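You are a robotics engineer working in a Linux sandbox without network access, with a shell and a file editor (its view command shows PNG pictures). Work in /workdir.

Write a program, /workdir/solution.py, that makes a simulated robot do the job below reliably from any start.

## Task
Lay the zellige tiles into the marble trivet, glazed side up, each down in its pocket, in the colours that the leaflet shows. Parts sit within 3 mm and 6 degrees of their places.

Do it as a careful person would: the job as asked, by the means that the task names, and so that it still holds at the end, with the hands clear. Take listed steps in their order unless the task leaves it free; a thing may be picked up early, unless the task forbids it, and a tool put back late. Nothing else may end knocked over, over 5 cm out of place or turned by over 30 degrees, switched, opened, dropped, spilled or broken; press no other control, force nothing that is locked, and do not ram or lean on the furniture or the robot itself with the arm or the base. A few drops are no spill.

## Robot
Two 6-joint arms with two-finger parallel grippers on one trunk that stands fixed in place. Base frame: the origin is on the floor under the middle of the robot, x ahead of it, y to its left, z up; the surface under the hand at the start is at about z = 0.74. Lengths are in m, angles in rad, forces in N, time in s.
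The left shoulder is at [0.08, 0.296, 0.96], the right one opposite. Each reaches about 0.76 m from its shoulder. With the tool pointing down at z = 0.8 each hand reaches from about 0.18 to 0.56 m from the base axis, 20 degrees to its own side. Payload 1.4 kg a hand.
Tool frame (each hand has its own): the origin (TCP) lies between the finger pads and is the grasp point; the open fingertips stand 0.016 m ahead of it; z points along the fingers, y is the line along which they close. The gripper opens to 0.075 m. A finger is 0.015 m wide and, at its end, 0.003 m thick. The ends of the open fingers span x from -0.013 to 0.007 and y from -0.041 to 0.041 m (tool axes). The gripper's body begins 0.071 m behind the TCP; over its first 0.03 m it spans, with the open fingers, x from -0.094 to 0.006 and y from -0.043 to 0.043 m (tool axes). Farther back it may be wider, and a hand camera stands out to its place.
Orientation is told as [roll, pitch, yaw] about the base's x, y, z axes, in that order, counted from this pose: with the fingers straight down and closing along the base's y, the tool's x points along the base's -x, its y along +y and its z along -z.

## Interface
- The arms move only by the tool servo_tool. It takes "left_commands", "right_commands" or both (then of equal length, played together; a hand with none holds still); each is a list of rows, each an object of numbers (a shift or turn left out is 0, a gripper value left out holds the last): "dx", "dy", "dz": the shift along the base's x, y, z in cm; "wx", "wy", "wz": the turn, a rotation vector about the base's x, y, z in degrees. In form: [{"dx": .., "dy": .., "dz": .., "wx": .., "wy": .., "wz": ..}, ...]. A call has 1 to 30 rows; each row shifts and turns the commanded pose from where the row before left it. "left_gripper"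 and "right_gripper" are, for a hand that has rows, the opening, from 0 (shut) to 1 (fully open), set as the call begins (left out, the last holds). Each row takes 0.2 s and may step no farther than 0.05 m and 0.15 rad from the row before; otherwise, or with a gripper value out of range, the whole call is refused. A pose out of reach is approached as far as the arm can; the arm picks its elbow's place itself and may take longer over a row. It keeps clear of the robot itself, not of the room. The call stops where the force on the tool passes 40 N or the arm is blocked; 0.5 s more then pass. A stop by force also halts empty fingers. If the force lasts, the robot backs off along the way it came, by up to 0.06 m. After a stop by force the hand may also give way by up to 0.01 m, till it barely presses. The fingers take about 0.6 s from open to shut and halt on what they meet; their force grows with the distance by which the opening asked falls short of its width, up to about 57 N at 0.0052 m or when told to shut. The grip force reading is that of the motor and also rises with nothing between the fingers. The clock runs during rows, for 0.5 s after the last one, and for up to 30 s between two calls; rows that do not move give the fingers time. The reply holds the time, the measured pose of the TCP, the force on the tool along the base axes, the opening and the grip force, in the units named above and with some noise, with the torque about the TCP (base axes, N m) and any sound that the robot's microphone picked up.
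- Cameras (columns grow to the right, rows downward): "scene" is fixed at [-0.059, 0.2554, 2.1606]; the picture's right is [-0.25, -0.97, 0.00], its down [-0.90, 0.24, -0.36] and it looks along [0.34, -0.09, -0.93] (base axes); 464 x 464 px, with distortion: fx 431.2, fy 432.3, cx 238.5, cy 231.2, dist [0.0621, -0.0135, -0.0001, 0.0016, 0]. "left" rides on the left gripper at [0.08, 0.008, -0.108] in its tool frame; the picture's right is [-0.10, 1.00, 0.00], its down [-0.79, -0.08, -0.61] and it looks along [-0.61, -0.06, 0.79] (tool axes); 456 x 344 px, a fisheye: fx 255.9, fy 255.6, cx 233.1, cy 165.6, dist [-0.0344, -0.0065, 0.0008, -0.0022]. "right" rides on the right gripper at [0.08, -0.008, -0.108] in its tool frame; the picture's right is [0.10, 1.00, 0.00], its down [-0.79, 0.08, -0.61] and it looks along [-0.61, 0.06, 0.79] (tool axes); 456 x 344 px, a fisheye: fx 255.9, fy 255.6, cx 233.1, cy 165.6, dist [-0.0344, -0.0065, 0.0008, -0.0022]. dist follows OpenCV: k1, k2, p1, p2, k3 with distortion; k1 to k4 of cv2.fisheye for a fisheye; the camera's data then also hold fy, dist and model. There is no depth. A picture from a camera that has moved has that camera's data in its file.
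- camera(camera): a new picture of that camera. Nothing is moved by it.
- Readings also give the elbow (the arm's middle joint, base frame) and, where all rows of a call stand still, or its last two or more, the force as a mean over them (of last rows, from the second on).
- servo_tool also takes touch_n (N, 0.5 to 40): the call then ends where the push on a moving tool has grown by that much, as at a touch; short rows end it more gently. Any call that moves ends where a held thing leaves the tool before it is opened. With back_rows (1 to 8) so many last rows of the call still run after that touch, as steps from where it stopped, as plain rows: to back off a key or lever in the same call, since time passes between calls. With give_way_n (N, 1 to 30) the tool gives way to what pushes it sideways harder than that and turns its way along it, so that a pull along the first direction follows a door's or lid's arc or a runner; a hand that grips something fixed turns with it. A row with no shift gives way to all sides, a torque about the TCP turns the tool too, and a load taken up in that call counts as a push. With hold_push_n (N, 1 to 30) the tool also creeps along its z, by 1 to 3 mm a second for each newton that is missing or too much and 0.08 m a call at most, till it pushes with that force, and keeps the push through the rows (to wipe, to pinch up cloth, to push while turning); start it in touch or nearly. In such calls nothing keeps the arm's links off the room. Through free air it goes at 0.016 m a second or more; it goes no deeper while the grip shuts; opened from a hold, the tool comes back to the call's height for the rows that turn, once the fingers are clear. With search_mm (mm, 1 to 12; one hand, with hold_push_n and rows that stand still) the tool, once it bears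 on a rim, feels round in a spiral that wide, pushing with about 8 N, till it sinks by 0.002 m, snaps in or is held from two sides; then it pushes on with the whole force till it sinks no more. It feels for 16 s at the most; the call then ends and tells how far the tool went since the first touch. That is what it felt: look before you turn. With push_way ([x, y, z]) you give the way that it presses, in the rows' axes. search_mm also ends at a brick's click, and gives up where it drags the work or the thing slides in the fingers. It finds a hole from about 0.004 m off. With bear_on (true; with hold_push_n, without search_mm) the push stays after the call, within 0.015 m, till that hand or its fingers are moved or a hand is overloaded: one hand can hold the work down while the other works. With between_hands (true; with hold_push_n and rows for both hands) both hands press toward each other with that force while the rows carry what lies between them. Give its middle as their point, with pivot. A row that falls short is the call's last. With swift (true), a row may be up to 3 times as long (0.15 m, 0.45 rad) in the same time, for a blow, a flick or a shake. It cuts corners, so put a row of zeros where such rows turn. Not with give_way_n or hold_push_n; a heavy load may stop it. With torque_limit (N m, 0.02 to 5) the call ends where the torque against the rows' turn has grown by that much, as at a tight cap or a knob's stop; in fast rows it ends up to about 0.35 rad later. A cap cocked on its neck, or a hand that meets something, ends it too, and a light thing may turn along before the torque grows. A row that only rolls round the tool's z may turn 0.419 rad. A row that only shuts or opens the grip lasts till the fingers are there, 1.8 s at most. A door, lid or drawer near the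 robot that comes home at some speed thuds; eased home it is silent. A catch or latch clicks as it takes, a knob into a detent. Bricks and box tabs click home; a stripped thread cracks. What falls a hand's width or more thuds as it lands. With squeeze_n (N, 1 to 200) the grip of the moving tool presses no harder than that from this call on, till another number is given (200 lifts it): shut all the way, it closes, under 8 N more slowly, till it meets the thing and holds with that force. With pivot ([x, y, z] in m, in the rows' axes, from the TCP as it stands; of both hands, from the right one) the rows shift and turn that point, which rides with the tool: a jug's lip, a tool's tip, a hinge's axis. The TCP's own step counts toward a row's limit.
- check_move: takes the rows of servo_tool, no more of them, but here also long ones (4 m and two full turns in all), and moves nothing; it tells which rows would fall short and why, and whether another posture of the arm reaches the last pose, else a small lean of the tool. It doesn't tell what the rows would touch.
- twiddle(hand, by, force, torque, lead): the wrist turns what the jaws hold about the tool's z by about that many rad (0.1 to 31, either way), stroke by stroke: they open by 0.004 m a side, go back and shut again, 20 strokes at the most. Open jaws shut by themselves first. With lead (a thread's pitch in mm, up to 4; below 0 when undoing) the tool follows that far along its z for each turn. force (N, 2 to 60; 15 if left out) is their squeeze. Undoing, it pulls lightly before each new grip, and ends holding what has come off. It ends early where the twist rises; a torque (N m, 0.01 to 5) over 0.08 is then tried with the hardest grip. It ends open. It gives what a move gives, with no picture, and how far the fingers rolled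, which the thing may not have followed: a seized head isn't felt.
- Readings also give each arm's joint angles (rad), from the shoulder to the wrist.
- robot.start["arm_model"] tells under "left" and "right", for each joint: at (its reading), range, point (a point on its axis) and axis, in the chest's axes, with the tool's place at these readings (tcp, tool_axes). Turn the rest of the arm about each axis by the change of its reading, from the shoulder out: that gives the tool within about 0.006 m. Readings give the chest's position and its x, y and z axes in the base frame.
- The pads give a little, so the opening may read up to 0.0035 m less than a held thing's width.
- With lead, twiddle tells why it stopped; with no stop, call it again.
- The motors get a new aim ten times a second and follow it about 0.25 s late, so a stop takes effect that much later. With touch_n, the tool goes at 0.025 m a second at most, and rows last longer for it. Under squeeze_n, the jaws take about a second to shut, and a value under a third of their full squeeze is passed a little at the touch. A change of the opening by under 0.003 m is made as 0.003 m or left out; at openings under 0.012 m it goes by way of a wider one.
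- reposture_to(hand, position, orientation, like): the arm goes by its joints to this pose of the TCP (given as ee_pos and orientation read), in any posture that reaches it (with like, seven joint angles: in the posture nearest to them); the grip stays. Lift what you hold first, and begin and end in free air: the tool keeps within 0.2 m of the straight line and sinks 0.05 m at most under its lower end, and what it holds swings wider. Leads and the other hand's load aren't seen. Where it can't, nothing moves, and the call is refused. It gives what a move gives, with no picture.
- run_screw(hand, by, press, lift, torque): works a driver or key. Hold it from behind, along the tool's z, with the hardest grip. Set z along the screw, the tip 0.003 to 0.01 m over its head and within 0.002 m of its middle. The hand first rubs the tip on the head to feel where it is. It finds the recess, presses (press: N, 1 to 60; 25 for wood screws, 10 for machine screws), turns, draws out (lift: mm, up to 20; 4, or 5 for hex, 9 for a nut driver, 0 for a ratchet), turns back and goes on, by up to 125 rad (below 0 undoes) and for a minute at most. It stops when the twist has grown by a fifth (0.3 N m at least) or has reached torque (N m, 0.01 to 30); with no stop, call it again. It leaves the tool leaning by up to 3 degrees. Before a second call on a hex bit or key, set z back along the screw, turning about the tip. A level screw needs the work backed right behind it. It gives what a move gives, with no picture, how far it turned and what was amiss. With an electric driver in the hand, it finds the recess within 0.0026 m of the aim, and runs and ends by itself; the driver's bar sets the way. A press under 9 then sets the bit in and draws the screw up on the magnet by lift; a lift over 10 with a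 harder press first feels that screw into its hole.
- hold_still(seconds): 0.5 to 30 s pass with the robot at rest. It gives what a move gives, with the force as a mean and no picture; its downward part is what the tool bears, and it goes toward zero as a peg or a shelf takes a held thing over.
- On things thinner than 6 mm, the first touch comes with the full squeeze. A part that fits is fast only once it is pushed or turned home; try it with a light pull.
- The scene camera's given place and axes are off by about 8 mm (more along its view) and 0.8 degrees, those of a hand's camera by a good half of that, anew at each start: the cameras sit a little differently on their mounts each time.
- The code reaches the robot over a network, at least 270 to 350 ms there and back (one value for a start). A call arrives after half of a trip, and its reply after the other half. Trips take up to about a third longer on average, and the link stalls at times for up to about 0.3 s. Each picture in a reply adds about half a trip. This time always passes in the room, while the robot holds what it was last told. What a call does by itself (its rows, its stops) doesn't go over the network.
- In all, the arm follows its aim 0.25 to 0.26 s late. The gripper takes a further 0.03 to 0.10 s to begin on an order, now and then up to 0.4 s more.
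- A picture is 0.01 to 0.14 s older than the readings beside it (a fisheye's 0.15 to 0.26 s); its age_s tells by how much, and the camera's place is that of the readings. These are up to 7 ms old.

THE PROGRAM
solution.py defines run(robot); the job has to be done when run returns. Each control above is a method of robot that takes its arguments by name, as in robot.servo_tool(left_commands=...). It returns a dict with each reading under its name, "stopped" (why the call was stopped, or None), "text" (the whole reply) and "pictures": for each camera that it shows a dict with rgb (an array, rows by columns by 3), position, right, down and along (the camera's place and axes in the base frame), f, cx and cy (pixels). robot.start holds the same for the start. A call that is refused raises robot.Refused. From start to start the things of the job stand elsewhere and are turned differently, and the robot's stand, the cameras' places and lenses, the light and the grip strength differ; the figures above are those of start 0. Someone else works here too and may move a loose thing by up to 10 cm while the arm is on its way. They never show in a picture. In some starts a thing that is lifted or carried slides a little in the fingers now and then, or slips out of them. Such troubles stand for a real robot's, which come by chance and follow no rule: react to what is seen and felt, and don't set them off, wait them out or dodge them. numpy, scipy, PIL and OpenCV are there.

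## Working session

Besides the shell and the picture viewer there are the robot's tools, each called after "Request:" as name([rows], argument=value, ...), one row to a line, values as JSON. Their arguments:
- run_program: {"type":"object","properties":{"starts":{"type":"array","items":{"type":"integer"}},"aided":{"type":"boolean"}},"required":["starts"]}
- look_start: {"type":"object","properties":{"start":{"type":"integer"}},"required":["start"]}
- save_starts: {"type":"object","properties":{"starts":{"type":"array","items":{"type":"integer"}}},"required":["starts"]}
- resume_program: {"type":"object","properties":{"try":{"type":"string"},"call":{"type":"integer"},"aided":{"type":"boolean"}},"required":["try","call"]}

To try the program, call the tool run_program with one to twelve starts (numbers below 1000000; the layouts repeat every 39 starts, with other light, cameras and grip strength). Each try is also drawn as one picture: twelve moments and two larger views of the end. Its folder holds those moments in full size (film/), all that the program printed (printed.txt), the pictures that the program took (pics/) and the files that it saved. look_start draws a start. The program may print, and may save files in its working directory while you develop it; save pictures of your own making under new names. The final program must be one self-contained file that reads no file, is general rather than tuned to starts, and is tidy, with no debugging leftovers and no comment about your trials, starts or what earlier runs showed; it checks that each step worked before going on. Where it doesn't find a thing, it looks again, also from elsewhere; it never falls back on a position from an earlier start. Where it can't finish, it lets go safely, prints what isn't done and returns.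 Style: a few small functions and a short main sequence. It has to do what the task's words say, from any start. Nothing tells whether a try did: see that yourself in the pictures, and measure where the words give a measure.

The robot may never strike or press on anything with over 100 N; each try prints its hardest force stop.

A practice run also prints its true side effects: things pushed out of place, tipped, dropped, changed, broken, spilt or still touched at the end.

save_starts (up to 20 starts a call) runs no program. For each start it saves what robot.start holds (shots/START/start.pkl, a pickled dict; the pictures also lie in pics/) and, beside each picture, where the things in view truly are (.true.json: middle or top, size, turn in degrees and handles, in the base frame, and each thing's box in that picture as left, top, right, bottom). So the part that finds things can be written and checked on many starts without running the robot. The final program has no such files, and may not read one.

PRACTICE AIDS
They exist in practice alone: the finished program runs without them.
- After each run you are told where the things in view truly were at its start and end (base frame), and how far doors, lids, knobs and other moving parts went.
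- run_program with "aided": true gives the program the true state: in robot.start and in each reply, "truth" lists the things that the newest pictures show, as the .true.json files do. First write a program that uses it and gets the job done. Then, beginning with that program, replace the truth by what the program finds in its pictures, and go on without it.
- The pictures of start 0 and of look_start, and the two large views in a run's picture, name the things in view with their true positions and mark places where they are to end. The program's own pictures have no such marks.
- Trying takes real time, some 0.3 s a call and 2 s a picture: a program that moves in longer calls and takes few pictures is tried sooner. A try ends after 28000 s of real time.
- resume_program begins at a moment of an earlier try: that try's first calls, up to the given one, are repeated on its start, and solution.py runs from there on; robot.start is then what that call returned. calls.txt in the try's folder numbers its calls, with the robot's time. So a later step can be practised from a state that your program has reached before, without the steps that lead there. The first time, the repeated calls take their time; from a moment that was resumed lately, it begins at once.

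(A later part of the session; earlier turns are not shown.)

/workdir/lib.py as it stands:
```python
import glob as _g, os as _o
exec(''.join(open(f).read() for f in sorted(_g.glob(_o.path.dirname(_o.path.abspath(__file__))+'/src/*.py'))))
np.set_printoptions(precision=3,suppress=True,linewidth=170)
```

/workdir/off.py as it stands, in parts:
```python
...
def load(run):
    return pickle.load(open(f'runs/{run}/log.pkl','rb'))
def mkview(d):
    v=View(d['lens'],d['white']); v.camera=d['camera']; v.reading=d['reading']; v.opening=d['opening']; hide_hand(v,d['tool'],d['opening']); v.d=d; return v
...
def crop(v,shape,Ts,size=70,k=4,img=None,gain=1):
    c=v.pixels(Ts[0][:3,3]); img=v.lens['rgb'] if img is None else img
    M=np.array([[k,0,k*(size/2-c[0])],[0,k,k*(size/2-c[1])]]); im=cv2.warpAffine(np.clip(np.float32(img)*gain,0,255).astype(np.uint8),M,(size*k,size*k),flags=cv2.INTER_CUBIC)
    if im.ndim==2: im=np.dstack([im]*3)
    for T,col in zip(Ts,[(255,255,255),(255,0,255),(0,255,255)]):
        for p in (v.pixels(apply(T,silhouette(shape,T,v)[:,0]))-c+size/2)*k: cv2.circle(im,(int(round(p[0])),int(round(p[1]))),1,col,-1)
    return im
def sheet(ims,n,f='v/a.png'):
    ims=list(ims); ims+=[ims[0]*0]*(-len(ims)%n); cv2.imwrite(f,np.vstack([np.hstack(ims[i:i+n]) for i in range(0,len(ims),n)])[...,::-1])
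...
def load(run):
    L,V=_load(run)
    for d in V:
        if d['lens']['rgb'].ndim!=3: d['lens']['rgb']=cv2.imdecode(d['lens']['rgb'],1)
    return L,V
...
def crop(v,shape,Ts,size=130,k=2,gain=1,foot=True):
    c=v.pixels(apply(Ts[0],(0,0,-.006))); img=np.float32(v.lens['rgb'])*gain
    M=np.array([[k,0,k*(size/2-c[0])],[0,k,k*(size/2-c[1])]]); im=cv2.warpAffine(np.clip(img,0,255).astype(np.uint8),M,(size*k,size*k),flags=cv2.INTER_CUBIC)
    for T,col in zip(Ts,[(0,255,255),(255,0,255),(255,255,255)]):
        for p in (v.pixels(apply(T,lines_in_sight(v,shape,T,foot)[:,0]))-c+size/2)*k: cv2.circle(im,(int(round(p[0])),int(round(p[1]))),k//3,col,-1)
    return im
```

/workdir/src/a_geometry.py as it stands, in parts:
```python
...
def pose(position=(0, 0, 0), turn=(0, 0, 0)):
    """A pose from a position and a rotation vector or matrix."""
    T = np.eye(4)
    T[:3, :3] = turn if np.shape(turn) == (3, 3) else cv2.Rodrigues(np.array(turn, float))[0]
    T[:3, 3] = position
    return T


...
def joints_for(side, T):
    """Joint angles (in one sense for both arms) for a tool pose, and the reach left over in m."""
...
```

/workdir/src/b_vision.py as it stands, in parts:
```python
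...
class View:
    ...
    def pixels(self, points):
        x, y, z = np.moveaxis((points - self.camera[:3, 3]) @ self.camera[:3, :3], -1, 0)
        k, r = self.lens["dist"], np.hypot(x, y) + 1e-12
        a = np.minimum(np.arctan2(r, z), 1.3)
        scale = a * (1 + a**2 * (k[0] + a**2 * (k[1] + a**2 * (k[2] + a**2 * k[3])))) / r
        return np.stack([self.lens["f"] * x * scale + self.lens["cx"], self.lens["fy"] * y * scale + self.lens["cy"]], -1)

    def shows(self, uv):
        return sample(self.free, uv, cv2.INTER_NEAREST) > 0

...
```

```bash
cd /workdir && cat src/f_job.py dev.py
```

```text
# ---------------------------------------------------------------- handling one tile

HOVER = 11 * MM  # over its seat, a tile is then just clear of the marble


def line_up(arm, locate, tolerance):
    """Moves the tool to a pose in free air, which locate finds anew in each picture."""
    for attempt in range(8):
        goal = locate(arm.look())
        miss = step_to(goal, arm.tool)
        if np.hypot(*miss[:2]) + 20 * MM * abs(miss[5]) < tolerance + attempt * 0.1 * MM and abs(miss[2]) < 4 * MM:
            return
        arm.approach(goal)


def feel_top(grip, tile):
    """Touches a level tile with the shut fingers, for its height."""
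    touch = tile.pose @ pose((0, 0, BITE)) @ grip.hold
    grip.arm.travel(shifted(touch, z=22 * MM), rest=2, opening=0)
    grip.arm.steer(shifted(touch, z=8 * MM))
    grip.arm.push_down()
    higher = grip.arm.tool[2, 3] - touch[2, 3]
    if abs(higher) > 9 * MM:
        raise Trouble(f"the {tile.name} is not felt where it was")
    tile.pose = shifted(tile.pose, z=higher)


def pick(grip, tile, obstacles):
    """Feels for the tile, lines the fingers up with it and shuts them on it."""
    arm, lies_level = grip.arm, tilt_of(tile.pose) < 5 * DEG
    gap = np.clip(grip.room(tile.pose, obstacles) / 2, 3 * MM, 6 * MM)
    above = pose((0, 0, BITE + 6 * MM)) @ grip.hold
    if lies_level:
        feel_top(grip, tile)
        arm.rise(tile.pose[2, 3] + 20 * MM)
    else:
        arm.travel(shifted(tile.pose @ above, z=20 * MM))
    arm.follow([], rest=2, opening=grip.width + 2 * gap)
    arm.approach(tile.pose @ above)
    planned = tile.pose
    prior = near_to(planned, (5 * MM, 5 * MM, (0.25 if lies_level else 3) * MM), (0.2 * DEG, 0.2 * DEG, 10 * DEG))

    def locate(view):
        tile.pose, _, clear = search_tile(view, tile.shape, [tile.pose], 16, lambda T: prior)
        if clear < 0.45 or apart(tile.pose, planned) > 14 * MM:
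            raise Trouble(f"the {tile.name} is not seen where it was")
        return tile.pose @ above

    line_up(arm, locate, min(gap / 2, 2.5 * MM))
    down = -tile.pose[:3, 2] * ((inv(tile.pose) @ arm.tool)[2, 3] - grip.hold[2, 3])
    arm.follow(arm.line(shifted(arm.aim, *down), 4 * MM), rest=1)
    if (inv(tile.pose) @ arm.tool)[2, 3] > grip.hold[2, 3] + 2 * MM:
        arm.steer(tile.pose @ grip.hold)
    if (inv(tile.pose) @ arm.tool)[2, 3] > grip.hold[2, 3] + 4 * MM:
        raise Trouble(f"the fingers do not get down beside the {tile.name}")
    load = Load(grip, tile)
    arm.follow([], rest=6, opening=0, squeeze_n=45)
    return load


class Load:
    """A tile between the fingers; held is its pose in the tool's frame."""

    def __init__(self, grip, tile):
        self.grip, self.arm, self.tile = grip, grip.arm, tile
        x, _, z = (inv(self.arm.tool) @ tile.pose)[:3, 3]
        self.held = pose((x, 0, z), inv(grip.hold)[:3, :3])

    @property
    def pose(self):
        return self.arm.tool @ self.held

    def is_held(self):
        return -4.5 * MM < self.arm.opening - self.grip.width < 1.5 * MM

    def see(self, view):
        """Finds how the tile sits in the fingers, at its known distance from the camera, and hides it in the view."""
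        if not self.is_held():
            raise Trouble(f"the {self.arm.name} hand does not hold the {self.tile.name}")
        shape, before, to_tool = self.tile.shape, self.pose, inv(self.arm.tool)
        ray = (before - view.camera)[:3, 3]

        def prior(T):
            moved = step_to(self.held, to_tool @ T) / (4 * MM, 0.5 * MM, 4 * MM, 0.2 * DEG, DEG, 0.2 * DEG)
            return np.r_[moved, (T - before)[:3, 3] @ ray / np.linalg.norm(ray) / (0.15 * MM)]

        T, _, clear = search_tile(view, shape, [before], 12, lambda T: prior)
        if clear > 0.4:
            self.held = to_tool @ T
        view.hide(apply(self.pose, np.concatenate([lifted(1.1 * OUTLINE[shape], z) for z in (0, -THICK)])))

    def carry_over(self, goal):
        self.arm.travel(shifted(goal, z=26 * MM) @ inv(self.held), rest=2)
        self.arm.approach(shifted(goal, z=HOVER + 2 * MM) @ inv(self.held))

    def insert(self, seat_in):
        """Lowers the tile into the seat that seat_in finds in a view. Returns whether it went in."""
        def locate(view):
            self.see(view)
            return shifted(seat_in(view), z=HOVER) @ inv(self.held)

        line_up(self.arm, locate, 0.9 * MM)
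        self.arm.push_down()
        view = self.arm.look()
        seat = shifted(locate(view) @ self.held, z=-HOVER)
        miss, ray = (self.pose - seat)[:3, 3], (seat - view.camera)[:3, 3]
        if np.linalg.norm(np.cross(miss, ray)) < 2.2 * MM * np.linalg.norm(ray) and miss[2] < 4 * MM:
            return True
        if miss[2] > 4.5 * MM:  # it stands on the marble, which tells its distance from the camera
            farther = ray / ray[2] * np.clip(THICK - PROUD - miss[2], -3 * MM, 3 * MM)
            self.held = inv(self.arm.tool) @ shifted(self.pose, *farther)
        return False


def let_go(arm):
    arm.follow([shifted(arm.aim, z=3 * MM)], rest=3, opening=arm.opening + 8 * MM)
    arm.rise(rest=3)


# ---------------------------------------------------------------- the job

SURVEY = [(0.27, 0.46, 0.94, -10), (0.42, 0.46, 0.90, 0), (0.55, 0.46, 0.89, 18),
          (0.55, 0.14, 0.89, 18), (0.42, 0.14, 0.90, 0), (0.27, 0.14, 0.94, -10)]
HANDLES = {"small star": 23 * MM, "diamond": 28 * MM}  # from a pocket's middle to that of the marble outside it
NOTHING = np.zeros((1, 3))


def outside(trivet, point):
    """How far a point lies outside the rim of the trivet."""
    return -cv2.pointPolygonTest(np.float32(RIM), apply(inv(trivet), point)[:2].tolist(), True)


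class Job:
    def __init__(self, robot):
        self.arms = [Arm(robot, "left"), Arm(robot, "right")]
        self.grips = {shape: [Grip(arm, *hold, lean) for arm in self.arms for hold in holds for lean in LEANS]
                      for shape, holds in HOLDS.items()}
        self.pockets, self.tiles, self.doubted, self.places = all_pockets(), [], [], []
        self.trivet = self.trivet_at_first = self.load = None
        self.troubles = 0

    def use(self, arm):
        for other in self.arms:
            if other is not arm:
                other.park()
        return arm

    def empty(self, kind=None):
        return [pocket for pocket in self.pockets if not pocket.filled and kind in (None, pocket.kind)]

    def to_do(self):
        return [pocket for pocket in self.empty() if self.puts(pocket)]

    def laid_points(self):
        return np.concatenate([NOTHING] + [top_points(p.shape, self.trivet @ p.seat) for p in self.pockets if p.filled])

    def obstacles(self, but=None):
        rim = apply(self.trivet, polygon_edges(lifted(RIM), 4 * MM)[:, 0])
        return np.concatenate([rim, self.laid_points()] + [top_points(t.shape, t.pose) for t in self.tiles if t is not but])

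    def takes(self, tile):
        return options(self.grips[tile.shape], tile.shape, tile.pose, self.obstacles(tile))

    def puts(self, pocket, trivet=None):
        seat = (self.trivet if trivet is None else trivet) @ pocket.seat
        return options([grip for grip in self.grips[pocket.shape] if grip.firm], pocket.shape, seat, self.laid_points())

    # ------------------------------------------------------------ looking

    def get_bearings(self):
        """Finds the trivet, and on it the errors of both arms."""
        for arm in self.arms:
            arm.reset(arm.parked)
        for x, arm in itertools.product((0.38, 0.45, 0.3), self.arms):
            self.use(arm).travel(tool_pose((x, 0.1 * arm.side, 0.94), -20 * DEG * arm.side, 10 * DEG))
            trivet, share = find_trivet(arm.look(), self.pockets)
            if share > 0.75:
                self.trivet = calibrate({arm: study_trivet(self.use(arm), trivet) for arm in self.arms}, trivet)
                self.trivet_at_first = self.trivet
                return
        raise Trouble("the trivet was not found")

    def survey(self):
        """Looks over the whole worktop, after each trouble from other places, for the trivet and the tiles."""
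        views, aside = [], (0, 0.035, -0.035)[self.troubles % 3]
        for arm in self.arms:
            for x, y, z, lean in SURVEY:
                self.use(arm).travel(tool_pose((x, y * arm.side + aside, z), 0, lean * DEG), rest=5, opening=14 * MM)
                views.append(arm.look())
        self.locate_trivet(best_views(views, self.trivet[:3, 3]))
        self.check_laid(views)
        self.find_tiles(views)

    def locate_trivet(self, views):
        T, share = fit_trivet(views, self.trivet, self.pockets, (8, 5, 3, 2.5))
        if share < 0.5:
            guesses = [guess @ level((0, 0, 0), turn) for guess in trivet_guesses(views[0]) for turn in (0, np.pi)]
            T, share = best_fit(fit_trivet(views, guess, self.pockets, (8, 5, 3, 2.5)) for guess in guesses)
        if share < 0.45:
            raise Trouble("the trivet was not found again")
        self.trivet = level((*T[:2, 3], TRIVET_Z), yaw_of(T))

    def trivet_in(self, view):
        """The trivet's pose as one view shows it, which leaves out the errors of that arm."""
        T, share = fit_trivet([view], self.trivet, self.pockets, (6, 4, 2.5, 2), near_to(self.trivet, 0.5 * MM, 0.05 * DEG))
        if share < 0.45:
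            raise Trouble("the trivet is not where it was")
        return T

    def check_laid(self, views):
        seen = {view: self.trivet_in(view) for view in best_views(views, self.trivet[:3, 3], 4)}
        for pocket in self.pockets:
            pocket.filled = pocket.filled and min(offset_in(view, pocket, T) for view, T in seen.items()) < 2.5 * MM

    def find_tiles(self, views):
        """Takes as loose tiles the likeliest finds of each kind, as many as there are empty pockets."""
        finds = []
        for colour, spots in glaze_spots(views).items():
            laid = [self.trivet @ p.seat for p in self.pockets if p.filled and p.colour == colour]
            for spot in [s for s in spots if s[0] < 0.72 and all(apart(pose(s), T) > 20 * MM for T in laid)][:24]:
                tile, sure = identify(best_views(views, spot), colour, spot)
                doubts = sum(t.colour == colour and apart(t.pose, pose(spot)) < 20 * MM for t in self.doubted)
                finds.append((sure * 0.6 ** (doubts + (colour == "black" and outside(self.trivet, spot) < 0)), tile))
        self.tiles = []
        for sure, tile in sorted(finds, key=first, reverse=True):
            wanted = sure > 0.1 and len(self.empty(tile.kind)) > sum(t.kind == tile.kind for t in self.tiles)
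            if wanted and all(apart(tile.pose, t.pose) > 25 * MM for t in self.tiles):
                self.tiles.append(tile)

    def study(self, tile):
        """Looks closely at a tile that seemed loose; it may turn out to be laid."""
        arm, tool = slanting_view(self.arms, tile.pose[:3, 3])
        self.use(arm).travel(tool, opening=FULL_OPENING)
        T, clear = tilted_fit(arm.look(), tile)
        sunk = outside(self.trivet, T[:3, 3]) < 0 and T[2, 3] < TRIVET_Z + 5 * MM
        if clear < 0.45 or sunk or apart(T, tile.pose) > 25 * MM:
            self.doubted.append(tile)
            raise Trouble(f"the {tile.name} is not where it seemed to be")
        tile.pose, tile.studied = T, True
        for pocket in self.empty(tile.kind):
            miss = inv(self.trivet @ pocket.seat) @ tile.pose
            if np.hypot(*miss[:2, 3]) < 6 * MM and miss[2, 3] < 3.5 * MM and tilt_of(miss) < 5 * DEG:
                pocket.filled = True
                self.tiles.remove(tile)

    # ------------------------------------------------------------ moving tiles

    def take(self, grip, tile, T):
        self.use(grip.arm)
        tile.pose = T
        self.load = pick(grip, tile, self.obstacles(tile))
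        self.tiles.remove(tile)
        if tilt_of(T) < 5 * DEG and outside(self.trivet, T[:3, 3]) > 0:
            self.places.append(tile.pose[:3, 3])

    def lay(self, seat, pocket):
        """Lays the held tile into a pocket and sees that it lies in it."""
        arm, local = self.load.arm, inv(self.trivet) @ seat
        for _ in range(5):
            self.load.carry_over(seat)
            if self.load.insert(lambda view: self.trivet_in(view) @ local):
                break
        else:
            raise Trouble(f"the {pocket.name} does not go down into its pocket")
        self.load = None
        let_go(arm)
        view = arm.look()
        pocket.filled = offset_in(view, pocket, self.trivet_in(view)) < 3.5 * MM
        if not pocket.filled:
            raise Trouble(f"the {pocket.name} does not lie in its pocket")

    def set_down(self, spot):
        """Leaves the held tile level at a free spot."""
        load = self.load
        load.carry_over(spot)
        load.see(load.arm.look())
        load.arm.steer(shifted(spot, z=7 * MM) @ inv(load.held))
        load.arm.push_down()
        load.tile.pose, self.load = level(load.pose[:3, 3], yaw_of(load.pose)), None
        self.tiles.append(load.tile)
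        let_go(load.arm)

    def free_spots(self, tile):
        """Poses before the trivet, or where tiles have lain, at which a tile would be well clear of everything."""
        obstacles = self.obstacles(tile)
        before = itertools.product((0.31, 0.27, 0.23), self.trivet[1, 3] + np.arange(-0.32, 0.33, 0.08), [TABLE_Z + THICK])
        for spot in [*before, *self.places]:
            if np.hypot(*(obstacles - spot)[:, :2].T).min() > 55 * MM and outside(self.trivet, spot) > 0:
                yield from (level(spot, yaw) for yaw in np.arange(0, SYMMETRY[tile.shape] - 0.01, 22.5 * DEG))

    def detour(self, tile, takes):
        """The best move of a tile to a free spot, from where it can then be laid."""
        puts = [self.puts(pocket) for pocket in self.empty(tile.kind)]
        grips, moves = set(takes).union(*puts), []
        for spot in self.free_spots(tile):
            there = options(grips, tile.shape, spot, NOTHING)
            cost, grip, start, end = cheapest(takes, there)
            if grip:
                moves.append((cost + min(cheapest(there, put)[0] for put in puts), grip, start, end))
        if not moves:
            raise Trouble(f"the {tile.name} cannot be moved")
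        return min(moves, key=first)

    def set_aside(self, tile):
        _, grip, start, end = self.detour(tile, self.takes(tile))
        self.take(grip, tile, start)
        self.set_down(end)

    def advance(self, kind):
        """Takes one step toward filling the pockets of a kind."""
        strays = [tile for tile in self.tiles if outside(self.trivet, tile.pose[:3, 3]) < 0]
        tiles = strays or [tile for tile in self.tiles if tile.kind == kind]
        unknown = [tile for tile in tiles if not tile.studied]
        if not tiles:
            raise Trouble(f"no loose {kind[1]} {kind[0]} was found")
        if unknown:
            return self.study(max(unknown, key=lambda tile: tile.pose[1, 3]))
        if strays:
            return self.set_aside(strays[0])
        pockets = [pocket for pocket in self.to_do() if pocket.kind == kind]
        puts = [self.puts(pocket) for pocket in pockets]
        moves = [[cheapest(takes, put) for put in puts] for takes in map(self.takes, tiles)]
        pairs = zip(*linear_sum_assignment([[move[0] for move in row] for row in moves]))
        i, k = min(pairs, key=lambda pair: moves[pair[0]][pair[1]][0])
        _, grip, start, seat = moves[i][k]
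        if not grip:
            return self.set_aside(tiles[i])
        self.take(grip, tiles[i], start)
        self.lay(seat, pockets[k])

    # ------------------------------------------------------------ bringing the trivet within reach

    def lean_needed(self, trivet):
        """The most that a hand has to lean for any of the farthest pockets."""
        far = sorted(self.empty(), key=lambda p: -(trivet @ p.seat)[0, 3])[:4]
        return max(min((grip.lean for grip in self.puts(pocket, trivet)), default=np.pi) for pocket in far)

    def pinch(self, arm, motion):
        """A pose in which the arm holds the marble between an empty pocket and the rim, as far to its side as can be."""
        seats = [self.trivet @ p.seat @ pose((HANDLES[p.shape], 0, -PROUD - 6 * MM)) for p in self.empty()
                 if p.shape == "small star" or p.colour == "yellow" and abs(p.seat[0, 3]) < MM]
        seat = max(seats, key=lambda T: arm.side * np.sin(yaw_of(T)))
        for lean in LEANS:
            tool = tips_at(seat[:3, 3], yaw_of(seat) - arm.side * np.pi / 2, lean)
            if can_work(arm, tool) and can_work(arm, motion @ tool):
                return tool
        raise Trouble("the trivet cannot be taken hold of")

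    def slide_trivet(self, goal):
        """Both hands take some of the trivet's weight and slide it."""
        start, step = self.trivet, step_to(self.trivet, goal)
        holds = {arm: self.pinch(arm, goal @ inv(start)) for arm in self.arms}
        self.use(None)
        for arm, tool in holds.items():
            arm.travel(shifted(tool, z=20 * MM), opening=40 * MM)
            for height in (12 * MM, 12 * MM):
                arm.approach(shifted(tool, z=height))
            arm.steer(tool)
            arm.follow([], rest=5, opening=0, squeeze_n=200)
        way = [pose((0, 0, 7 * MM))] + [shifted(stepped(start, s * step), z=14 * MM) @ inv(start) for s in np.linspace(0, 1, 10)]
        play({arm: [motion @ arm.aim for motion in way] for arm in self.arms}, rest=3)
        play({arm: arm.line(arm.tool, 1)[-1:] for arm in self.arms}, rest=2)
        play({arm: [] for arm in self.arms}, rest=3, opening=32 * MM)
        left, right = (arm.tool @ inv(holds[arm]) @ start for arm in self.arms)
        self.trivet = stepped(left, step_to(left, right) / 2)
        for arm in self.arms:
            arm.rise(0.85, rest=4)
        self.locate_trivet([arm.look() for arm in self.arms])

    def bring_within_reach(self):
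        """Slides the trivet a little nearer if its far pockets are out of reach."""
        if self.lean_needed(self.trivet) <= 34 * DEG:
            return
        goals = [(self.lean_needed(goal) + 0.2 * abs(turn), goal) for turn in np.array([0, 11, -11, 22, -22]) * DEG
                 for goal in [stepped(self.trivet_at_first, np.array([-43 * MM, 0, 0, 0, 0, turn]))]
                 if not turn or all(outside(goal, tile.pose[:3, 3]) > 60 * MM for tile in self.tiles)]
        goal = min(goals, key=first)[1]
        for _ in range(3):
            if np.abs(step_to(self.trivet, goal) / ([6 * MM] * 3 + [3 * DEG] * 3)).max() < 1:
                break
            self.slide_trivet(goal)

    # ------------------------------------------------------------ the whole

    def recover(self):
        """Puts down what is still held, and brings both hands up and clear."""
        if self.load and self.load.is_held():
            self.set_down(self.detour(self.load.tile, {self.load.grip: (0, None)})[3])
        self.load = None
        for arm in self.arms:
            if apply(arm.tool, TIP)[2] < TRAVEL_Z - 15 * MM:
                let_go(arm)
        for arm in self.arms:
            arm.rise(0.85, rest=2)
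            arm.reset(arm.tool)

    def work(self):
        """Lays what is still to be laid, and checks the whole afterwards."""
        if self.troubles:
            self.recover()
        if self.trivet is None:
            self.get_bearings()
        self.survey()
        if len(self.empty()) == len(self.pockets):
            self.bring_within_reach()
        for _ in range(120):
            if not self.to_do():
                self.survey()
            if not self.to_do():
                break
            self.advance(self.to_do()[0].kind)


def run(robot):
    job = Job(robot)
    while job.troubles < 14:
        try:
            job.work()
            break
        except Trouble as trouble:
            print("Looking again:", trouble)
            job.troubles += 1
    job.use(None)
    print("Not laid:", ", ".join(pocket.name for pocket in job.empty()) or "nothing")


# ================= development hooks
import pickle, time, traceback, sys
np.set_printoptions(precision=1, suppress=True, linewidth=200)
U = np.array([1e3] * 3 + [1 / DEG] * 3)
LOG, VIEWS, STATE = [], [], {'calls': 0, 'troubles': 0, 'truth': None, 't': 0}
MAX_TROUBLES = 6
_out = open('trace.txt', 'w')
def say(*a): print(*a, file=_out, flush=True)
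def wrapfn(owner, name, after=None, before=None):
    f = owner[name] if isinstance(owner, dict) else getattr(owner, name)
    def g(*a, **k):
        c = before(*a, **k) if before else None
        r = f(*a, **k)
        if after: after(r, c, *a, **k)
        return r
    owner.__setitem__(name, g) if isinstance(owner, dict) else setattr(owner, name, g)
def _look(v, c, arm):
    v.index = len(VIEWS); v.truth = STATE['truth']
    lens = dict(v.lens); lens['rgb'] = cv2.imencode('.png', np.asarray(v.lens['rgb']))[1]
    VIEWS.append(dict(lens=lens, camera=v.camera, tool=arm.tool, opening=arm.opening, white=arm.white, side=arm.side, reading=arm.reading,
                      truth=STATE['truth'], t=STATE['t'], call=STATE['calls'], who=sys._getframe(2).f_code.co_name))
wrapfn(Arm, 'look', _look)
def P(T): return f"{T[:3,3]*1e3} y{yaw_of(T)/DEG:.0f} t{tilt_of(T)/DEG:.0f}"
def vs_truth(view, shape, T):
    c = apply(T, (0, 0, -.0085)); ts = [t for t in view.truth or [] if shape in t['name'] and np.linalg.norm(c - t['centre']) < .03]
    return f" err{(c - ts[0]['centre'])*1e3} tilt {tilt_of(T)/DEG:.0f}/{ts[0]['tilt']}" if ts else ''
def _fit(r, c, view, shape, guesses, *a, **k):
    who = sys._getframe(2).f_code.co_name; T = guesses[0]
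    if who in ('locate', 'see') or who == 'offset_in' and sys._getframe(3).f_code.co_name == 'lay':
        LOG.append(dict(kind=who, view=view.index, shape=shape, guess=T, T=r[0], share=r[2]))
        say(f'    {who} v{view.index} {r[2]:.2f}', step_to(T, r[0]) * U, vs_truth(view, shape, r[0]))
wrapfn(globals(), 'search_tile', _fit)
def _tf(r, c, view, tile):
    LOG.append(dict(kind='study', view=view.index, shape=tile.shape, colour=tile.colour, guess=tile.pose, T=r[0], share=r[1]))
    say(f'  study v{view.index} {tile.colour} {tile.shape} {r[1]:.2f} {P(r[0])}', vs_truth(view, tile.shape, r[0]))
wrapfn(globals(), 'tilted_fit', _tf)
def _ft(r, c, views, T, pockets, *a, **k):
    if sys._getframe(2).f_code.co_name in ('trivet_in', 'locate_trivet'):
        LOG.append(dict(kind='trivet', views=[v.index for v in views], guess=T, T=r[0], share=r[1], filled=[p.filled for p in pockets]))
        say(f'    trivet {r[1]:.2f}', step_to(T, r[0]) * U)
wrapfn(globals(), 'fit_trivet', _ft)
def _lu(arm, locate, tol):
    misses = []
    def loc(view):
        g = locate(view); misses.append(step_to(g, arm.tool)[[0, 1, 2, 5]] * U[[0, 1, 2, 5]]); return g
    _line_up(arm, loc, tol); say('   lined', len(misses), f'el{arm.joints(arm.tool)[0][2]:.2f}', *misses)
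_line_up, line_up = line_up, _lu
def _ins(load, seat_in):
    seats = []
    def f(view): seats.append(seat_in(view)); return seats[-1]
    r = _insert(load, f); say('   insert', r, step_to(seats[-1], load.pose) * U, 'F', np.array(load.arm.reply[load.arm.name + '_contact_force']), f'w{load.arm.opening*1e3:.1f}')
    return r
_insert, Load.insert = Load.insert, _ins
wrapfn(globals(), 'feel_top', lambda r, c, grip, tile: say('   felt', f'{(tile.pose[2, 3] - c) * 1e3:.1f}', 'F', grip.arm.reply[grip.arm.name + '_contact_force'][2]), lambda grip, tile: tile.pose[2, 3])
wrapfn(Job, 'take', lambda r, c, job, grip, tile, T: say(f'   width {grip.arm.opening*1e3:.1f} held', step_to(inv(grip.hold), job.load.held)[:3] * 1e3),
       lambda job, grip, tile, T: say(f"t={STATE['t']:.0f} call {STATE['calls']} {grip.arm.name} lean {grip.lean/DEG:.0f} w{grip.width*1e3:.0f} {tile.colour} {tile.shape} {P(T)}"))
wrapfn(Job, 'lay', None, lambda job, seat, pocket: say('    ->', pocket.name, P(seat)))
wrapfn(Job, 'set_down', None, lambda job, spot: say('    -> table', P(spot)))
def _sv(r, c, job):
    LOG.append(dict(kind='survey', views=list(range(c, len(VIEWS))), trivet=job.trivet, filled=[p.filled for p in job.pockets], tiles=[vars(t).copy() for t in job.tiles]))
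    say('survey: loose', len(job.tiles), 'laid', 19 - len(job.empty()), 'trivet', P(job.trivet), 'call', STATE['calls'], f'v{c}')
    for t in job.tiles: say('      ', *t.kind[::-1], P(t.pose))
wrapfn(Job, 'survey', _sv, lambda job, *a, **k: len(VIEWS))
wrapfn(Job, 'slide_trivet', lambda r, c, job, goal: say('slid', P(c), '->', P(job.trivet), 'goal', P(goal)), lambda job, goal: job.trivet)
wrapfn(Job, 'get_bearings', lambda r, c, job: say('bearings', P(job.trivet), [np.r_[a.errors[:6] / DEG, a.errors[6:9] * 1e3, a.errors[9:] / DEG] for a in job.arms]))
_T = Trouble.__init__
def _ti(self, *a):
    _T(self, *a); say('!! TROUBLE', *a, 'call', STATE['calls']); STATE['troubles'] += 1
    if STATE['troubles'] > MAX_TROUBLES: raise RuntimeError('too many troubles')
Trouble.__init__ = _ti
MOVES = []
_play = play
def play(paths, rest=0, opening=None, **options):
    try: _play(paths, rest, opening, **options)
    finally:
        f = sys._getframe(1); who = []
        while f and len(who) < 5: who.append(f.f_code.co_name); f = f.f_back
        for arm, path in paths.items():
            r = arm.reply
            MOVES.append(dict(call=STATE['calls'], side=arm.side, n=len(path), rest=rest, aim=arm.aim, tool=arm.tool, told=arm.told, reading=arm.reading, who=who, t=r['time'], goal=STATE.get('goal'),
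                              force=r[arm.name + '_contact_force'], w=arm.opening, q=r[arm.name + '_joint angles'], text=r['text'], options=options))
wrapfn(Arm, 'steer', None, lambda arm, T, *a, **k: STATE.__setitem__('goal', T))
class Counted:
    def __init__(s, r): s._r = r; s.start = r.start; s.Refused = r.Refused
    def __getattr__(s, n):
        f = getattr(s._r, n)
        def g(**k):
            STATE['calls'] += 1; r = f(**k)
            STATE['rows'] = len(k.get('left_commands', k.get('right_commands', [])))
            if n == 'camera': STATE['truth'] = r.get('truth')
            STATE['t'] = r.get('time', STATE['t'])
            return r
        return g
_run = run
def run(robot):
    try: _run(Counted(robot))
    except Exception: say(traceback.format_exc()); print(traceback.format_exc()[-200:])
    finally: pickle.dump((LOG, VIEWS), open('log.pkl', 'wb')); pickle.dump(MOVES, open('moves.pkl', 'wb'))
```

```bash
cd /workdir && ls; ls tries 2>/dev/null | tail -5; cat tr.sh; cat stat.py; cat off.py; nproc
```

```text
base.py
cal.pkl
cal.py
cal2.py
cal3.py
cal4.py
cal5.pkl
cal5.py
cal6.py
cal7.py
cal8.pkl
cal8.py
cal9.py
cam.py
cem.py
cl1.py
cl2.py
cl3.py
cl4.py
cl5.py
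cl6.py
close.pkl
collect.py
collect2.py
dev.py
e.py
e2.py
e3.py
e4.py
e5.py
e6.py
e7.py
e8.py
exp1.py
exp2.py
exp3.py
fitfing.py
fitgeo.py
kin.py
lens.py
lib.py
mk.sh
mos.py
mv1.py
mv2.py
off.py
old
pics
plan1.py
plan2.py
reach2.py
runs
seated.pkl
shots
solution.py
src
st0.py
st1.py
st2.py
st3.py
st4.py
st5.py
st6.py
stF.pkl
start0
stat.py
study.pkl
surv.pkl
sv1.py
sv2.py
sv3.py
sv4.py
t1.py
tr.sh
tt.py
v
# usage: tr.sh run [context lines]
grep -v '^       \|^    trivet' runs/$1/trace.txt | grep -B${2:-4} TROUBLE | cut -c1-${3:-200}
import re,sys,glob,collections,numpy as np
pre=sys.argv[1]
for f in sorted(glob.glob(f'runs/{pre}*/trace.txt')):
    felt=collections.defaultdict(list); ins=[]; lined=[]; offs=[]; cur=None; tv=[]
    for l in open(f):
        m=re.match(r't=\d+ call \d+ (\w)\w+ lean (\d+) w\d+ (\w+) (\w+)',l)
        if m: cur=m.groups()
        m=re.match(r'   felt (\S+) F (\S+)',l)
        if m: felt[cur[2][:3]+cur[3][0]].append(m[1]+('' if float(m[2])>4 else '?'))
        m=re.match(r'   insert (\w+) \[(.*?)\]',l)
        if m: ins.append(('' if m[1]=='True' else 'X')+m[2].split()[2])
        m=re.match(r'   lined (\d)',l)
        if m: lined.append(m[1])
        m=re.match(r'    offset_in v\d+ (\S+) \[(.*?)\]',l)
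        if m: v=[float(x) for x in m[2].split()]; offs.append(f'{m[1][1:]}/{np.hypot(v[0],v[1]):.1f}')
        m=re.match(r'    trivet (\S+)',l)
        if m: tv.append(float(m[1]))
    print(f.split('/')[1]); 
    if felt: print('  felt',' | '.join(k+' '+' '.join(v) for k,v in felt.items()))
    print('  ins',*ins); print('  lined',''.join(lined),' trivet share min',np.sort(tv)[:4]); print('  off',*offs)
from lib import *
import pickle
U=np.array([1e3]*3+[1/DEG]*3)
np.set_printoptions(precision=1,suppress=True,linewidth=200)
def load(run):
    return pickle.load(open(f'runs/{run}/log.pkl','rb'))
def mkview(d):
    v=View(d['lens'],d['white']); v.camera=d['camera']; v.reading=d['reading']; v.opening=d['opening']; hide_hand(v,d['tool'],d['opening']); v.d=d; return v
def P(T): return f"{T[:3,3]*1e3} y{yaw_of(T)/DEG:.0f} t{tilt_of(T)/DEG:.0f}"
def crop(v,shape,Ts,size=70,k=4,img=None,gain=1):
    c=v.pixels(Ts[0][:3,3]); img=v.lens['rgb'] if img is None else img
    M=np.array([[k,0,k*(size/2-c[0])],[0,k,k*(size/2-c[1])]]); im=cv2.warpAffine(np.clip(np.float32(img)*gain,0,255).astype(np.uint8),M,(size*k,size*k),flags=cv2.INTER_CUBIC)
    if im.ndim==2: im=np.dstack([im]*3)
    for T,col in zip(Ts,[(255,255,255),(255,0,255),(0,255,255)]):
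        for p in (v.pixels(apply(T,silhouette(shape,T,v)[:,0]))-c+size/2)*k: cv2.circle(im,(int(round(p[0])),int(round(p[1]))),1,col,-1)
    return im
def sheet(ims,n,f='v/a.png'):
    ims=list(ims); ims+=[ims[0]*0]*(-len(ims)%n); cv2.imwrite(f,np.vstack([np.hstack(ims[i:i+n]) for i in range(0,len(ims),n)])[...,::-1])
_load=load
def load(run):
    L,V=_load(run)
    for d in V:
        if d['lens']['rgb'].ndim!=3: d['lens']['rgb']=cv2.imdecode(d['lens']['rgb'],1)
    return L,V
DATA=['016_start28']+[f'017_start{s}' for s in (0,11,14,21,30,31,37,38)]
def true_trivet(d):
    t=[t for t in d['truth'] if 'trivet' in t['name']][0]; return level(np.array(t['centre'])+(0,0,.01),t['yaw']*DEG)
def crop(v,shape,Ts,size=130,k=2,gain=1,foot=True):
    c=v.pixels(apply(Ts[0],(0,0,-.006))); img=np.float32(v.lens['rgb'])*gain
    M=np.array([[k,0,k*(size/2-c[0])],[0,k,k*(size/2-c[1])]]); im=cv2.warpAffine(np.clip(img,0,255).astype(np.uint8),M,(size*k,size*k),flags=cv2.INTER_CUBIC)
    for T,col in zip(Ts,[(0,255,255),(255,0,255),(255,255,255)]):
        for p in (v.pixels(apply(T,lines_in_sight(v,shape,T,foot)[:,0]))-c+size/2)*k: cv2.circle(im,(int(round(p[0])),int(round(p[1]))),k//3,col,-1)
    return im
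2
```

View /workdir/start0/pics/000_scene.png

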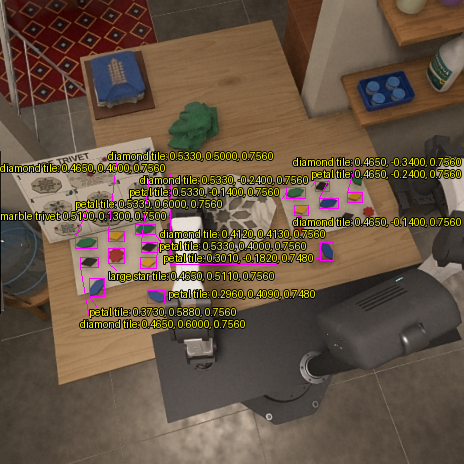

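```bash
cd /workdir && ls runs | tr '\n' ' ' | cut -c1-2500; echo; ls shots | wc -l; ls v | tr '\n' ' '; cat lib.py | head -20; python3 -c "
import json
d=json.load(open('shots/0/pics/000_scene.true.json'))
print(type(d)); 
for t in (d if isinstance(d,list) else d.values()): print(str(t)[:200])
" | head -30
```

```text
003_start3 004_start0 005_start0 006_start0 007_start0 008_start0 009_start0 010_start2 010_start8 011_start0 012_start1 012_start20 012_start33 012_start6 013_start3 014_start10 014_start2 015_start0 015_start1 015_start11 015_start14 015_start21 015_start24 015_start28 015_start30 015_start31 015_start37 015_start38 015_start6 016_start28 017_start0 017_start11 017_start14 017_start21 017_start30 017_start31 017_start37 017_start38 018_start3 019_start10 019_start11 019_start14 019_start21 019_start25 019_start28 019_start31 019_start37 020_start3 021_start3 022_start3 023_start0 023_start10 023_start11 023_start28 023_start3 023_start30 024_start3 

39
a.png g0.png g1.png g2.png g3.png g4.png g5.png g6.png h0.png h1.png h2.png h3.png s0.png s1.png s2.png s3.png import glob as _g, os as _o
exec(''.join(open(f).read() for f in sorted(_g.glob(_o.path.dirname(_o.path.abspath(__file__))+'/src/*.py'))))
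np.set_printoptions(precision=3,suppress=True,linewidth=170)
<class 'dict'>
0.0
[{'name': 'marble trivet', 'centre': [0.51, 0.13, 0.75], 'size': [0.37, 0.276, 0.02], 'yaw': -78.0, 'tilt': 0, 'foot_top_z': [0.74, 0.76], 'box': [170, 173, 277, 264]}, {'name': 'large star tile', 'ce
```

```bash
cd /workdir && cat > lf.py <<'E'
from off import *
import glob,sys
ims=[]
for run in ['023_start0','023_start3','023_start10','023_start11','023_start28','017_start14','017_start21','017_start31','017_start37','017_start38','019_start25','017_start30']:
    try: L,V=load(run)
    except Exception as e: print(run,e); continue
    sv=[l for l in L if l['kind']=='survey']
    if not sv: continue
    vs=[V[i] for i in sv[0]['views']]
    # choose the view with most white in upper half
    c=[vs[k] for k in (1,2,7,8)]
    best=max(c,key=lambda d:((d['lens']['rgb'][:170].min(2)>0.72*d['white'].min())&(np.ptp(d['lens']['rgb'][:170]/d['white'],axis=2)<0.15)).sum())
    im=np.clip(best['lens']['rgb']/best['white']*230,0,255).astype(np.uint8)[:260]
    im=np.ascontiguousarray(im); cv2.putText(im,run,(5,15),0,.5,(255,0,0),1)
    ims.append(im)
sheet(ims,3)
E
python3 lf.py
```

```text
(no output)
```

View /workdir/v/a.png

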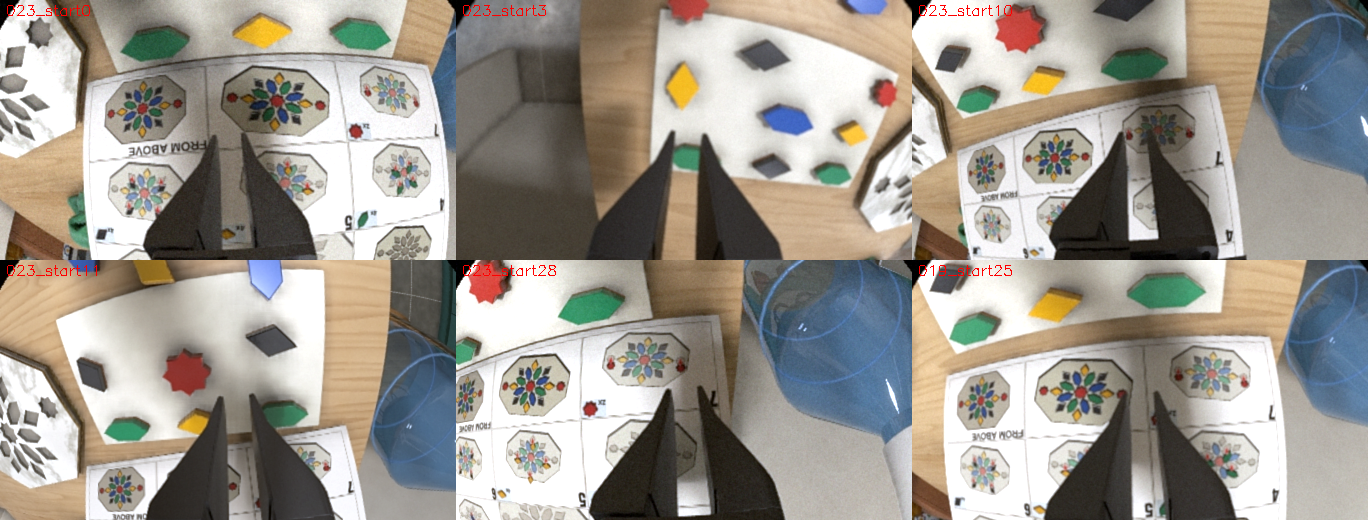

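```bash
cd /workdir && python3 - <<'E'
import cv2,numpy as np
im=cv2.imread('v/a.png')
cs=[(145,108),(275,100),(912+145,158),(456+80,260+125),(912+75,260+142),(122,260+228)]
out=[]
for x,y in cs:
    c=cv2.getRectSubPix(im,(124,90),(x,y)); out.append(cv2.resize(c,None,fx=3.6,fy=3.6,interpolation=cv2.INTER_CUBIC)[::-1,::-1])
cv2.imwrite('v/b.png',np.vstack([np.hstack(out[:3]),np.hstack(out[3:])]))
E
```

```text
(no output)
```

View /workdir/v/b.png

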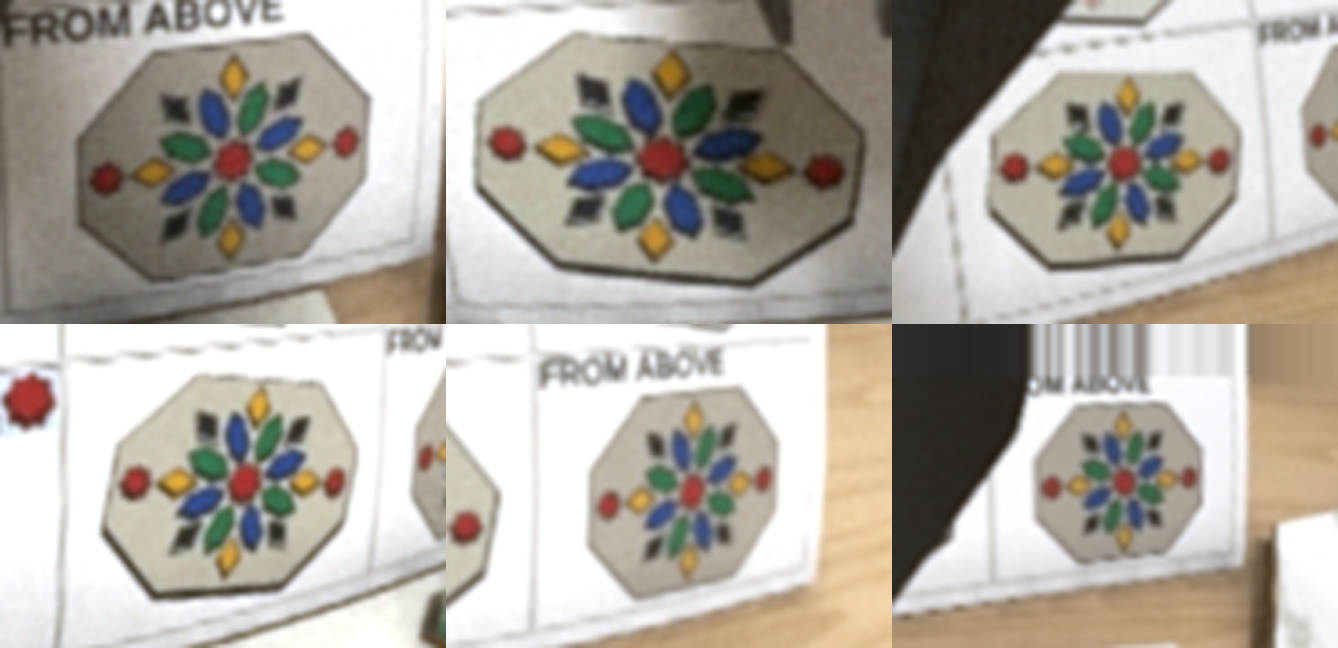

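```bash
cd /workdir && cat plan1.py; echo ------; cat plan2.py; python3 - <<'E'
from off import *
import glob
rows=[]
for f in glob.glob('runs/*/moves.pkl'):
    for m in pickle.load(open(f,'rb')):
        if m['rest']<2: continue
        a=joints_for(m['side'],m['told'])[0]; b=joints_for(m['side'],m['reading'])[0]
        rows.append(np.r_[m['side'],a,b-a])
R=np.array(rows); print(len(R))
np.set_printoptions(precision=2)
s=R[(R[:,4]>1.28)]
for r0,r1 in zip(np.arange(-2.1,2.1,.35),np.arange(-1.75,2.2,.35)):
    t=s[(s[:,6]>=r0)&(s[:,6]<r1)]
    if len(t): k=t[:,4].argmax(); print(f'roll {r0:.2f}..{r1:.2f} n{len(t)} maxpitch {t[k,4]:.2f} err {t[k,10]:.3f} minerr {t[:,10].min():.3f} yaw {t[k,5]:.2f}')
print('roll extremes',np.sort(R[:,6])[[0,3,10,-10,-3,-1]], 'yaw',R[:,5].min(),R[:,5].max(),'pitch min',R[:,4].min())
E
```

```text
from off import *
import time
S=pickle.load(open('surv.pkl','rb'))
class R: 
    start=pickle.load(open('shots/0/start.pkl','rb')); Refused=Exception
for run,ds in S.items():
    job=Job(R); vs=[mkview(d) for d in ds]; job.trivet=job.trivet_at_first=true_trivet(ds[0]); t=time.time()
    job.locate_trivet(best_views(vs,job.trivet[:3,3])); job.check_laid(vs); job.find_tiles(vs); t1=time.time()
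    log=[]
    def slide(goal): job.trivet=goal; log.append(f'SLIDE{yaw_of(inv(job.trivet_at_first)@goal)/DEG:.0f}')
    job.slide_trivet=slide; job.use=lambda a:a
    def st(tile): slanting_view(job.arms,tile.pose[:3,3]); tile.studied=True
    job.study=st
    def take(g,tile,T): job.carried=g,tile; job.tiles.remove(tile); job.places.append(tile.pose[:3,3]); log.append(f'{g.arm.name[0]}{g.lean/DEG:.0f}'+'s'*(abs(g.width-.0435)<1e-4))
    job.take=take
    def lay(seat,p): p.filled=True
    def sd(spot): job.carried[1].pose=spot; job.tiles.append(job.carried[1]); log[-1]+=f'>({spot[0,3]:.2f},{spot[1,3]:.2f})'
    job.lay=lay; job.set_down=sd; n=len(job.tiles)
    job.bring_within_reach()
    try:
        for _ in range(70):
            if job.to_do(): job.advance(job.to_do()[0].kind)
    except Trouble as e: log.append(str(e))
    print(run,n,f'{t1-t:.0f}s {time.time()-t1:.0f}s',*log,len(job.empty()),flush=True)
------
from off import *
import glob,json
class R: 
    start=pickle.load(open('shots/0/start.pkl','rb')); Refused=Exception
job=Job(R)
for s in range(39):
    f=glob.glob(f'shots/{s}/**/*scene.true.json',recursive=True)
    if not f: print(s,'none'); continue
    tr=json.load(open(f[0])); tr=tr if isinstance(tr,list) else tr.get('things',tr)
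    t=[t for t in tr if 'trivet' in t['name']][0]
    W=level(np.array(t['centre'])+(0,0,.01),t['yaw']*DEG)
    out=[]
    for dx,turn in [(0,0),(-43,0),(-43,11),(-43,-11),(-43,22),(-43,-22)]:
        job.trivet=stepped(W,np.array([dx*MM,0,0,0,0,turn*DEG])); out.append(round(job.lean_needed(job.trivet)/DEG))
    print(s,np.round(W[:2,3]*1e3),round(wrap(yaw_of(W),np.pi)/DEG),out,'tilts',[(x['name'][:4],x.get('tilt')) for x in tr if x.get('tilt',0)>3])
1496
roll -2.10..-1.75 n18 maxpitch 1.51 err -0.172 minerr -0.179 yaw 0.50
roll -1.75..-1.40 n4 maxpitch 1.42 err -0.010 minerr -0.010 yaw 0.51
roll -1.40..-1.05 n8 maxpitch 1.34 err -0.006 minerr -0.024 yaw 0.24
roll -0.70..-0.35 n50 maxpitch 1.36 err -0.002 minerr -0.019 yaw -0.08
roll 0.00..0.35 n4 maxpitch 1.33 err -0.004 minerr -0.019 yaw 0.09
roll 0.35..0.70 n45 maxpitch 1.36 err -0.006 minerr -0.017 yaw 0.14
roll 1.05..1.40 n2 maxpitch 1.40 err -0.007 minerr -0.025 yaw -0.22
roll 1.40..1.75 n4 maxpitch 1.42 err -0.019 minerr -0.019 yaw -0.53
roll 1.75..2.10 n5 maxpitch 1.46 err -0.003 minerr -0.013 yaw -0.26
roll extremes [-1.97 -1.96 -1.96  1.62  1.82  1.96] yaw -0.6808513004543063 0.6598131887487036 pitch min -0.558599604528927
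```

```bash
cd /workdir && python3 plan2.py | cut -c1-170; python3 - <<'E'
from off import *
for run in ['017_start37','019_start37']:
    L,V=load(run)
    ims=[]
    for d in V:
        ts=[t for t in d['truth'] or [] if t.get('tilt',0)>60]
        if not ts: continue
        v=mkview(d); c=np.array(ts[0]['centre'])
        if v.shows(v.pixels(c[None]+np.zeros((2,3))))[0] and np.linalg.norm(v.camera[:3,3]-c)<.4:
            ims.append(crop(v,'diamond',[pose(c)],size=80,k=3)); tt=ts[0]
    print(run,len(ims),tt if ims else '')
    if ims: sheet(ims[:10],5,f'v/{"a" if run[2]=="7" else "b"}.png')
E
```

```text
0 [510. 130.] -78 [27, 20, 20, 20, 27, 20] tilts []
1 [560.  80.] -78 [45, 34, 34, 34, 34, 34] tilts [('peta', 16)]
2 [510.  30.] -78 [34, 27, 27, 27, 27, 27] tilts []
3 [510.  30.] -78 [34, 27, 27, 27, 27, 27] tilts []
4 [560.  30.] -78 [45, 34, 40, 34, 40, 40] tilts [('peta', 12)]
5 [510.  30.] -78 [34, 27, 27, 27, 27, 27] tilts []
6 [476. 110.] 14 [27, 20, 10, 20, 10, 27] tilts [('peta', 12), ('peta', 9)]
7 [550.  97.] -3 [180, 40, 40, 40, 34, 45] tilts []
8 [510. -20.] -78 [40, 27, 27, 27, 27, 27] tilts [('peta', 13)]
9 [493.  15.] 1 [45, 34, 34, 34, 27, 34] tilts []
10 [560. -20.] -78 [45, 40, 34, 34, 34, 34] tilts [('diam', 10), ('peta', 8)]
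11 [510.  30.] -78 [34, 27, 27, 27, 27, 27] tilts [('peta', 15), ('diam', 19)]
12 [560. 130.] -78 [40, 27, 34, 27, 34, 27] tilts []
13 [510.  30.] -78 [34, 27, 27, 27, 27, 27] tilts [('peta', 16)]
14 [510.  30.] -78 [34, 27, 27, 27, 27, 27] tilts [('peta', 22)]
15 [515. -87.] -11 [40, 27, 34, 27, 34, 27] tilts []
16 [510.  80.] -78 [34, 27, 27, 20, 20, 20] tilts [('peta', 12)]
17 [510.  30.] -78 [34, 27, 27, 27, 27, 27] tilts [('peta', 15)]
18 [560. -20.] -78 [45, 40, 34, 34, 34, 34] tilts []
19 [560. -20.] -78 [45, 40, 34, 34, 34, 34] tilts []
20 [510.  30.] -78 [34, 27, 27, 27, 27, 27] tilts [('peta', 14)]
21 [601. 114.] -5 [180, 180, 180, 180, 45, 180] tilts [('peta', 11), ('diam', 24)]
22 [560.  30.] -78 [45, 34, 40, 34, 40, 40] tilts []
23 [510.  80.] -78 [34, 27, 27, 20, 20, 20] tilts []
24 [559.  35.] -2 [180, 45, 45, 180, 40, 45] tilts []
25 [403.  34.] -2 [27, 20, 0, 20, 0, 0] tilts [('peta', 20), ('peta', 10)]
26 [510.  30.] -78 [34, 27, 27, 27, 27, 27] tilts [('peta', 9)]
27 [560. -20.] -78 [45, 40, 34, 34, 34, 34] tilts []
28 [478. -75.] 4 [34, 27, 27, 27, 34, 20] tilts [('peta', 36)]
29 [510. -70.] -78 [34, 27, 27, 27, 27, 27] tilts []
30 [490. -98.] -9 [34, 27, 27, 20, 27, 20] tilts [('peta', 11), ('peta', 14)]
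31 [510. -70.] -78 [34, 27, 27, 27, 27, 27] tilts [('diam', 25)]
32 [508.  11.] 1 [45, 40, 34, 40, 34, 34] tilts [('diam', 21)]
33 [430.  16.] 3 [27, 20, 20, 27, 0, 20] tilts [('peta', 9)]
34 [464.   3.] -12 [34, 27, 34, 20, 27, 20] tilts [('diam', 14)]
35 [560.  30.] -78 [45, 34, 40, 34, 40, 40] tilts [('peta', 16)]
36 [459. -59.] -5 [34, 20, 27, 20, 27, 20] tilts []
37 [510.  30.] -78 [34, 27, 27, 27, 27, 27] tilts [('diam', 90)]
38 [510. 130.] -78 [27, 20, 20, 20, 27, 20] tilts [('peta', 12), ('peta', 14)]
017_start37 9 {'name': 'diamond tile', 'centre': [0.346, 0.281, 0.754], 'size': [0.054, 0.034, 0.017], 'yaw': -83.0, 'tilt': 90, 'foot_top_z': [0.726, 0.783]}
019_start37 10 {'name': 'diamond tile', 'centre': [0.346, 0.281, 0.754], 'size': [0.054, 0.034, 0.017], 'yaw': -83.0, 'tilt': 90, 'foot_top_z': [0.726, 0.783]}
```

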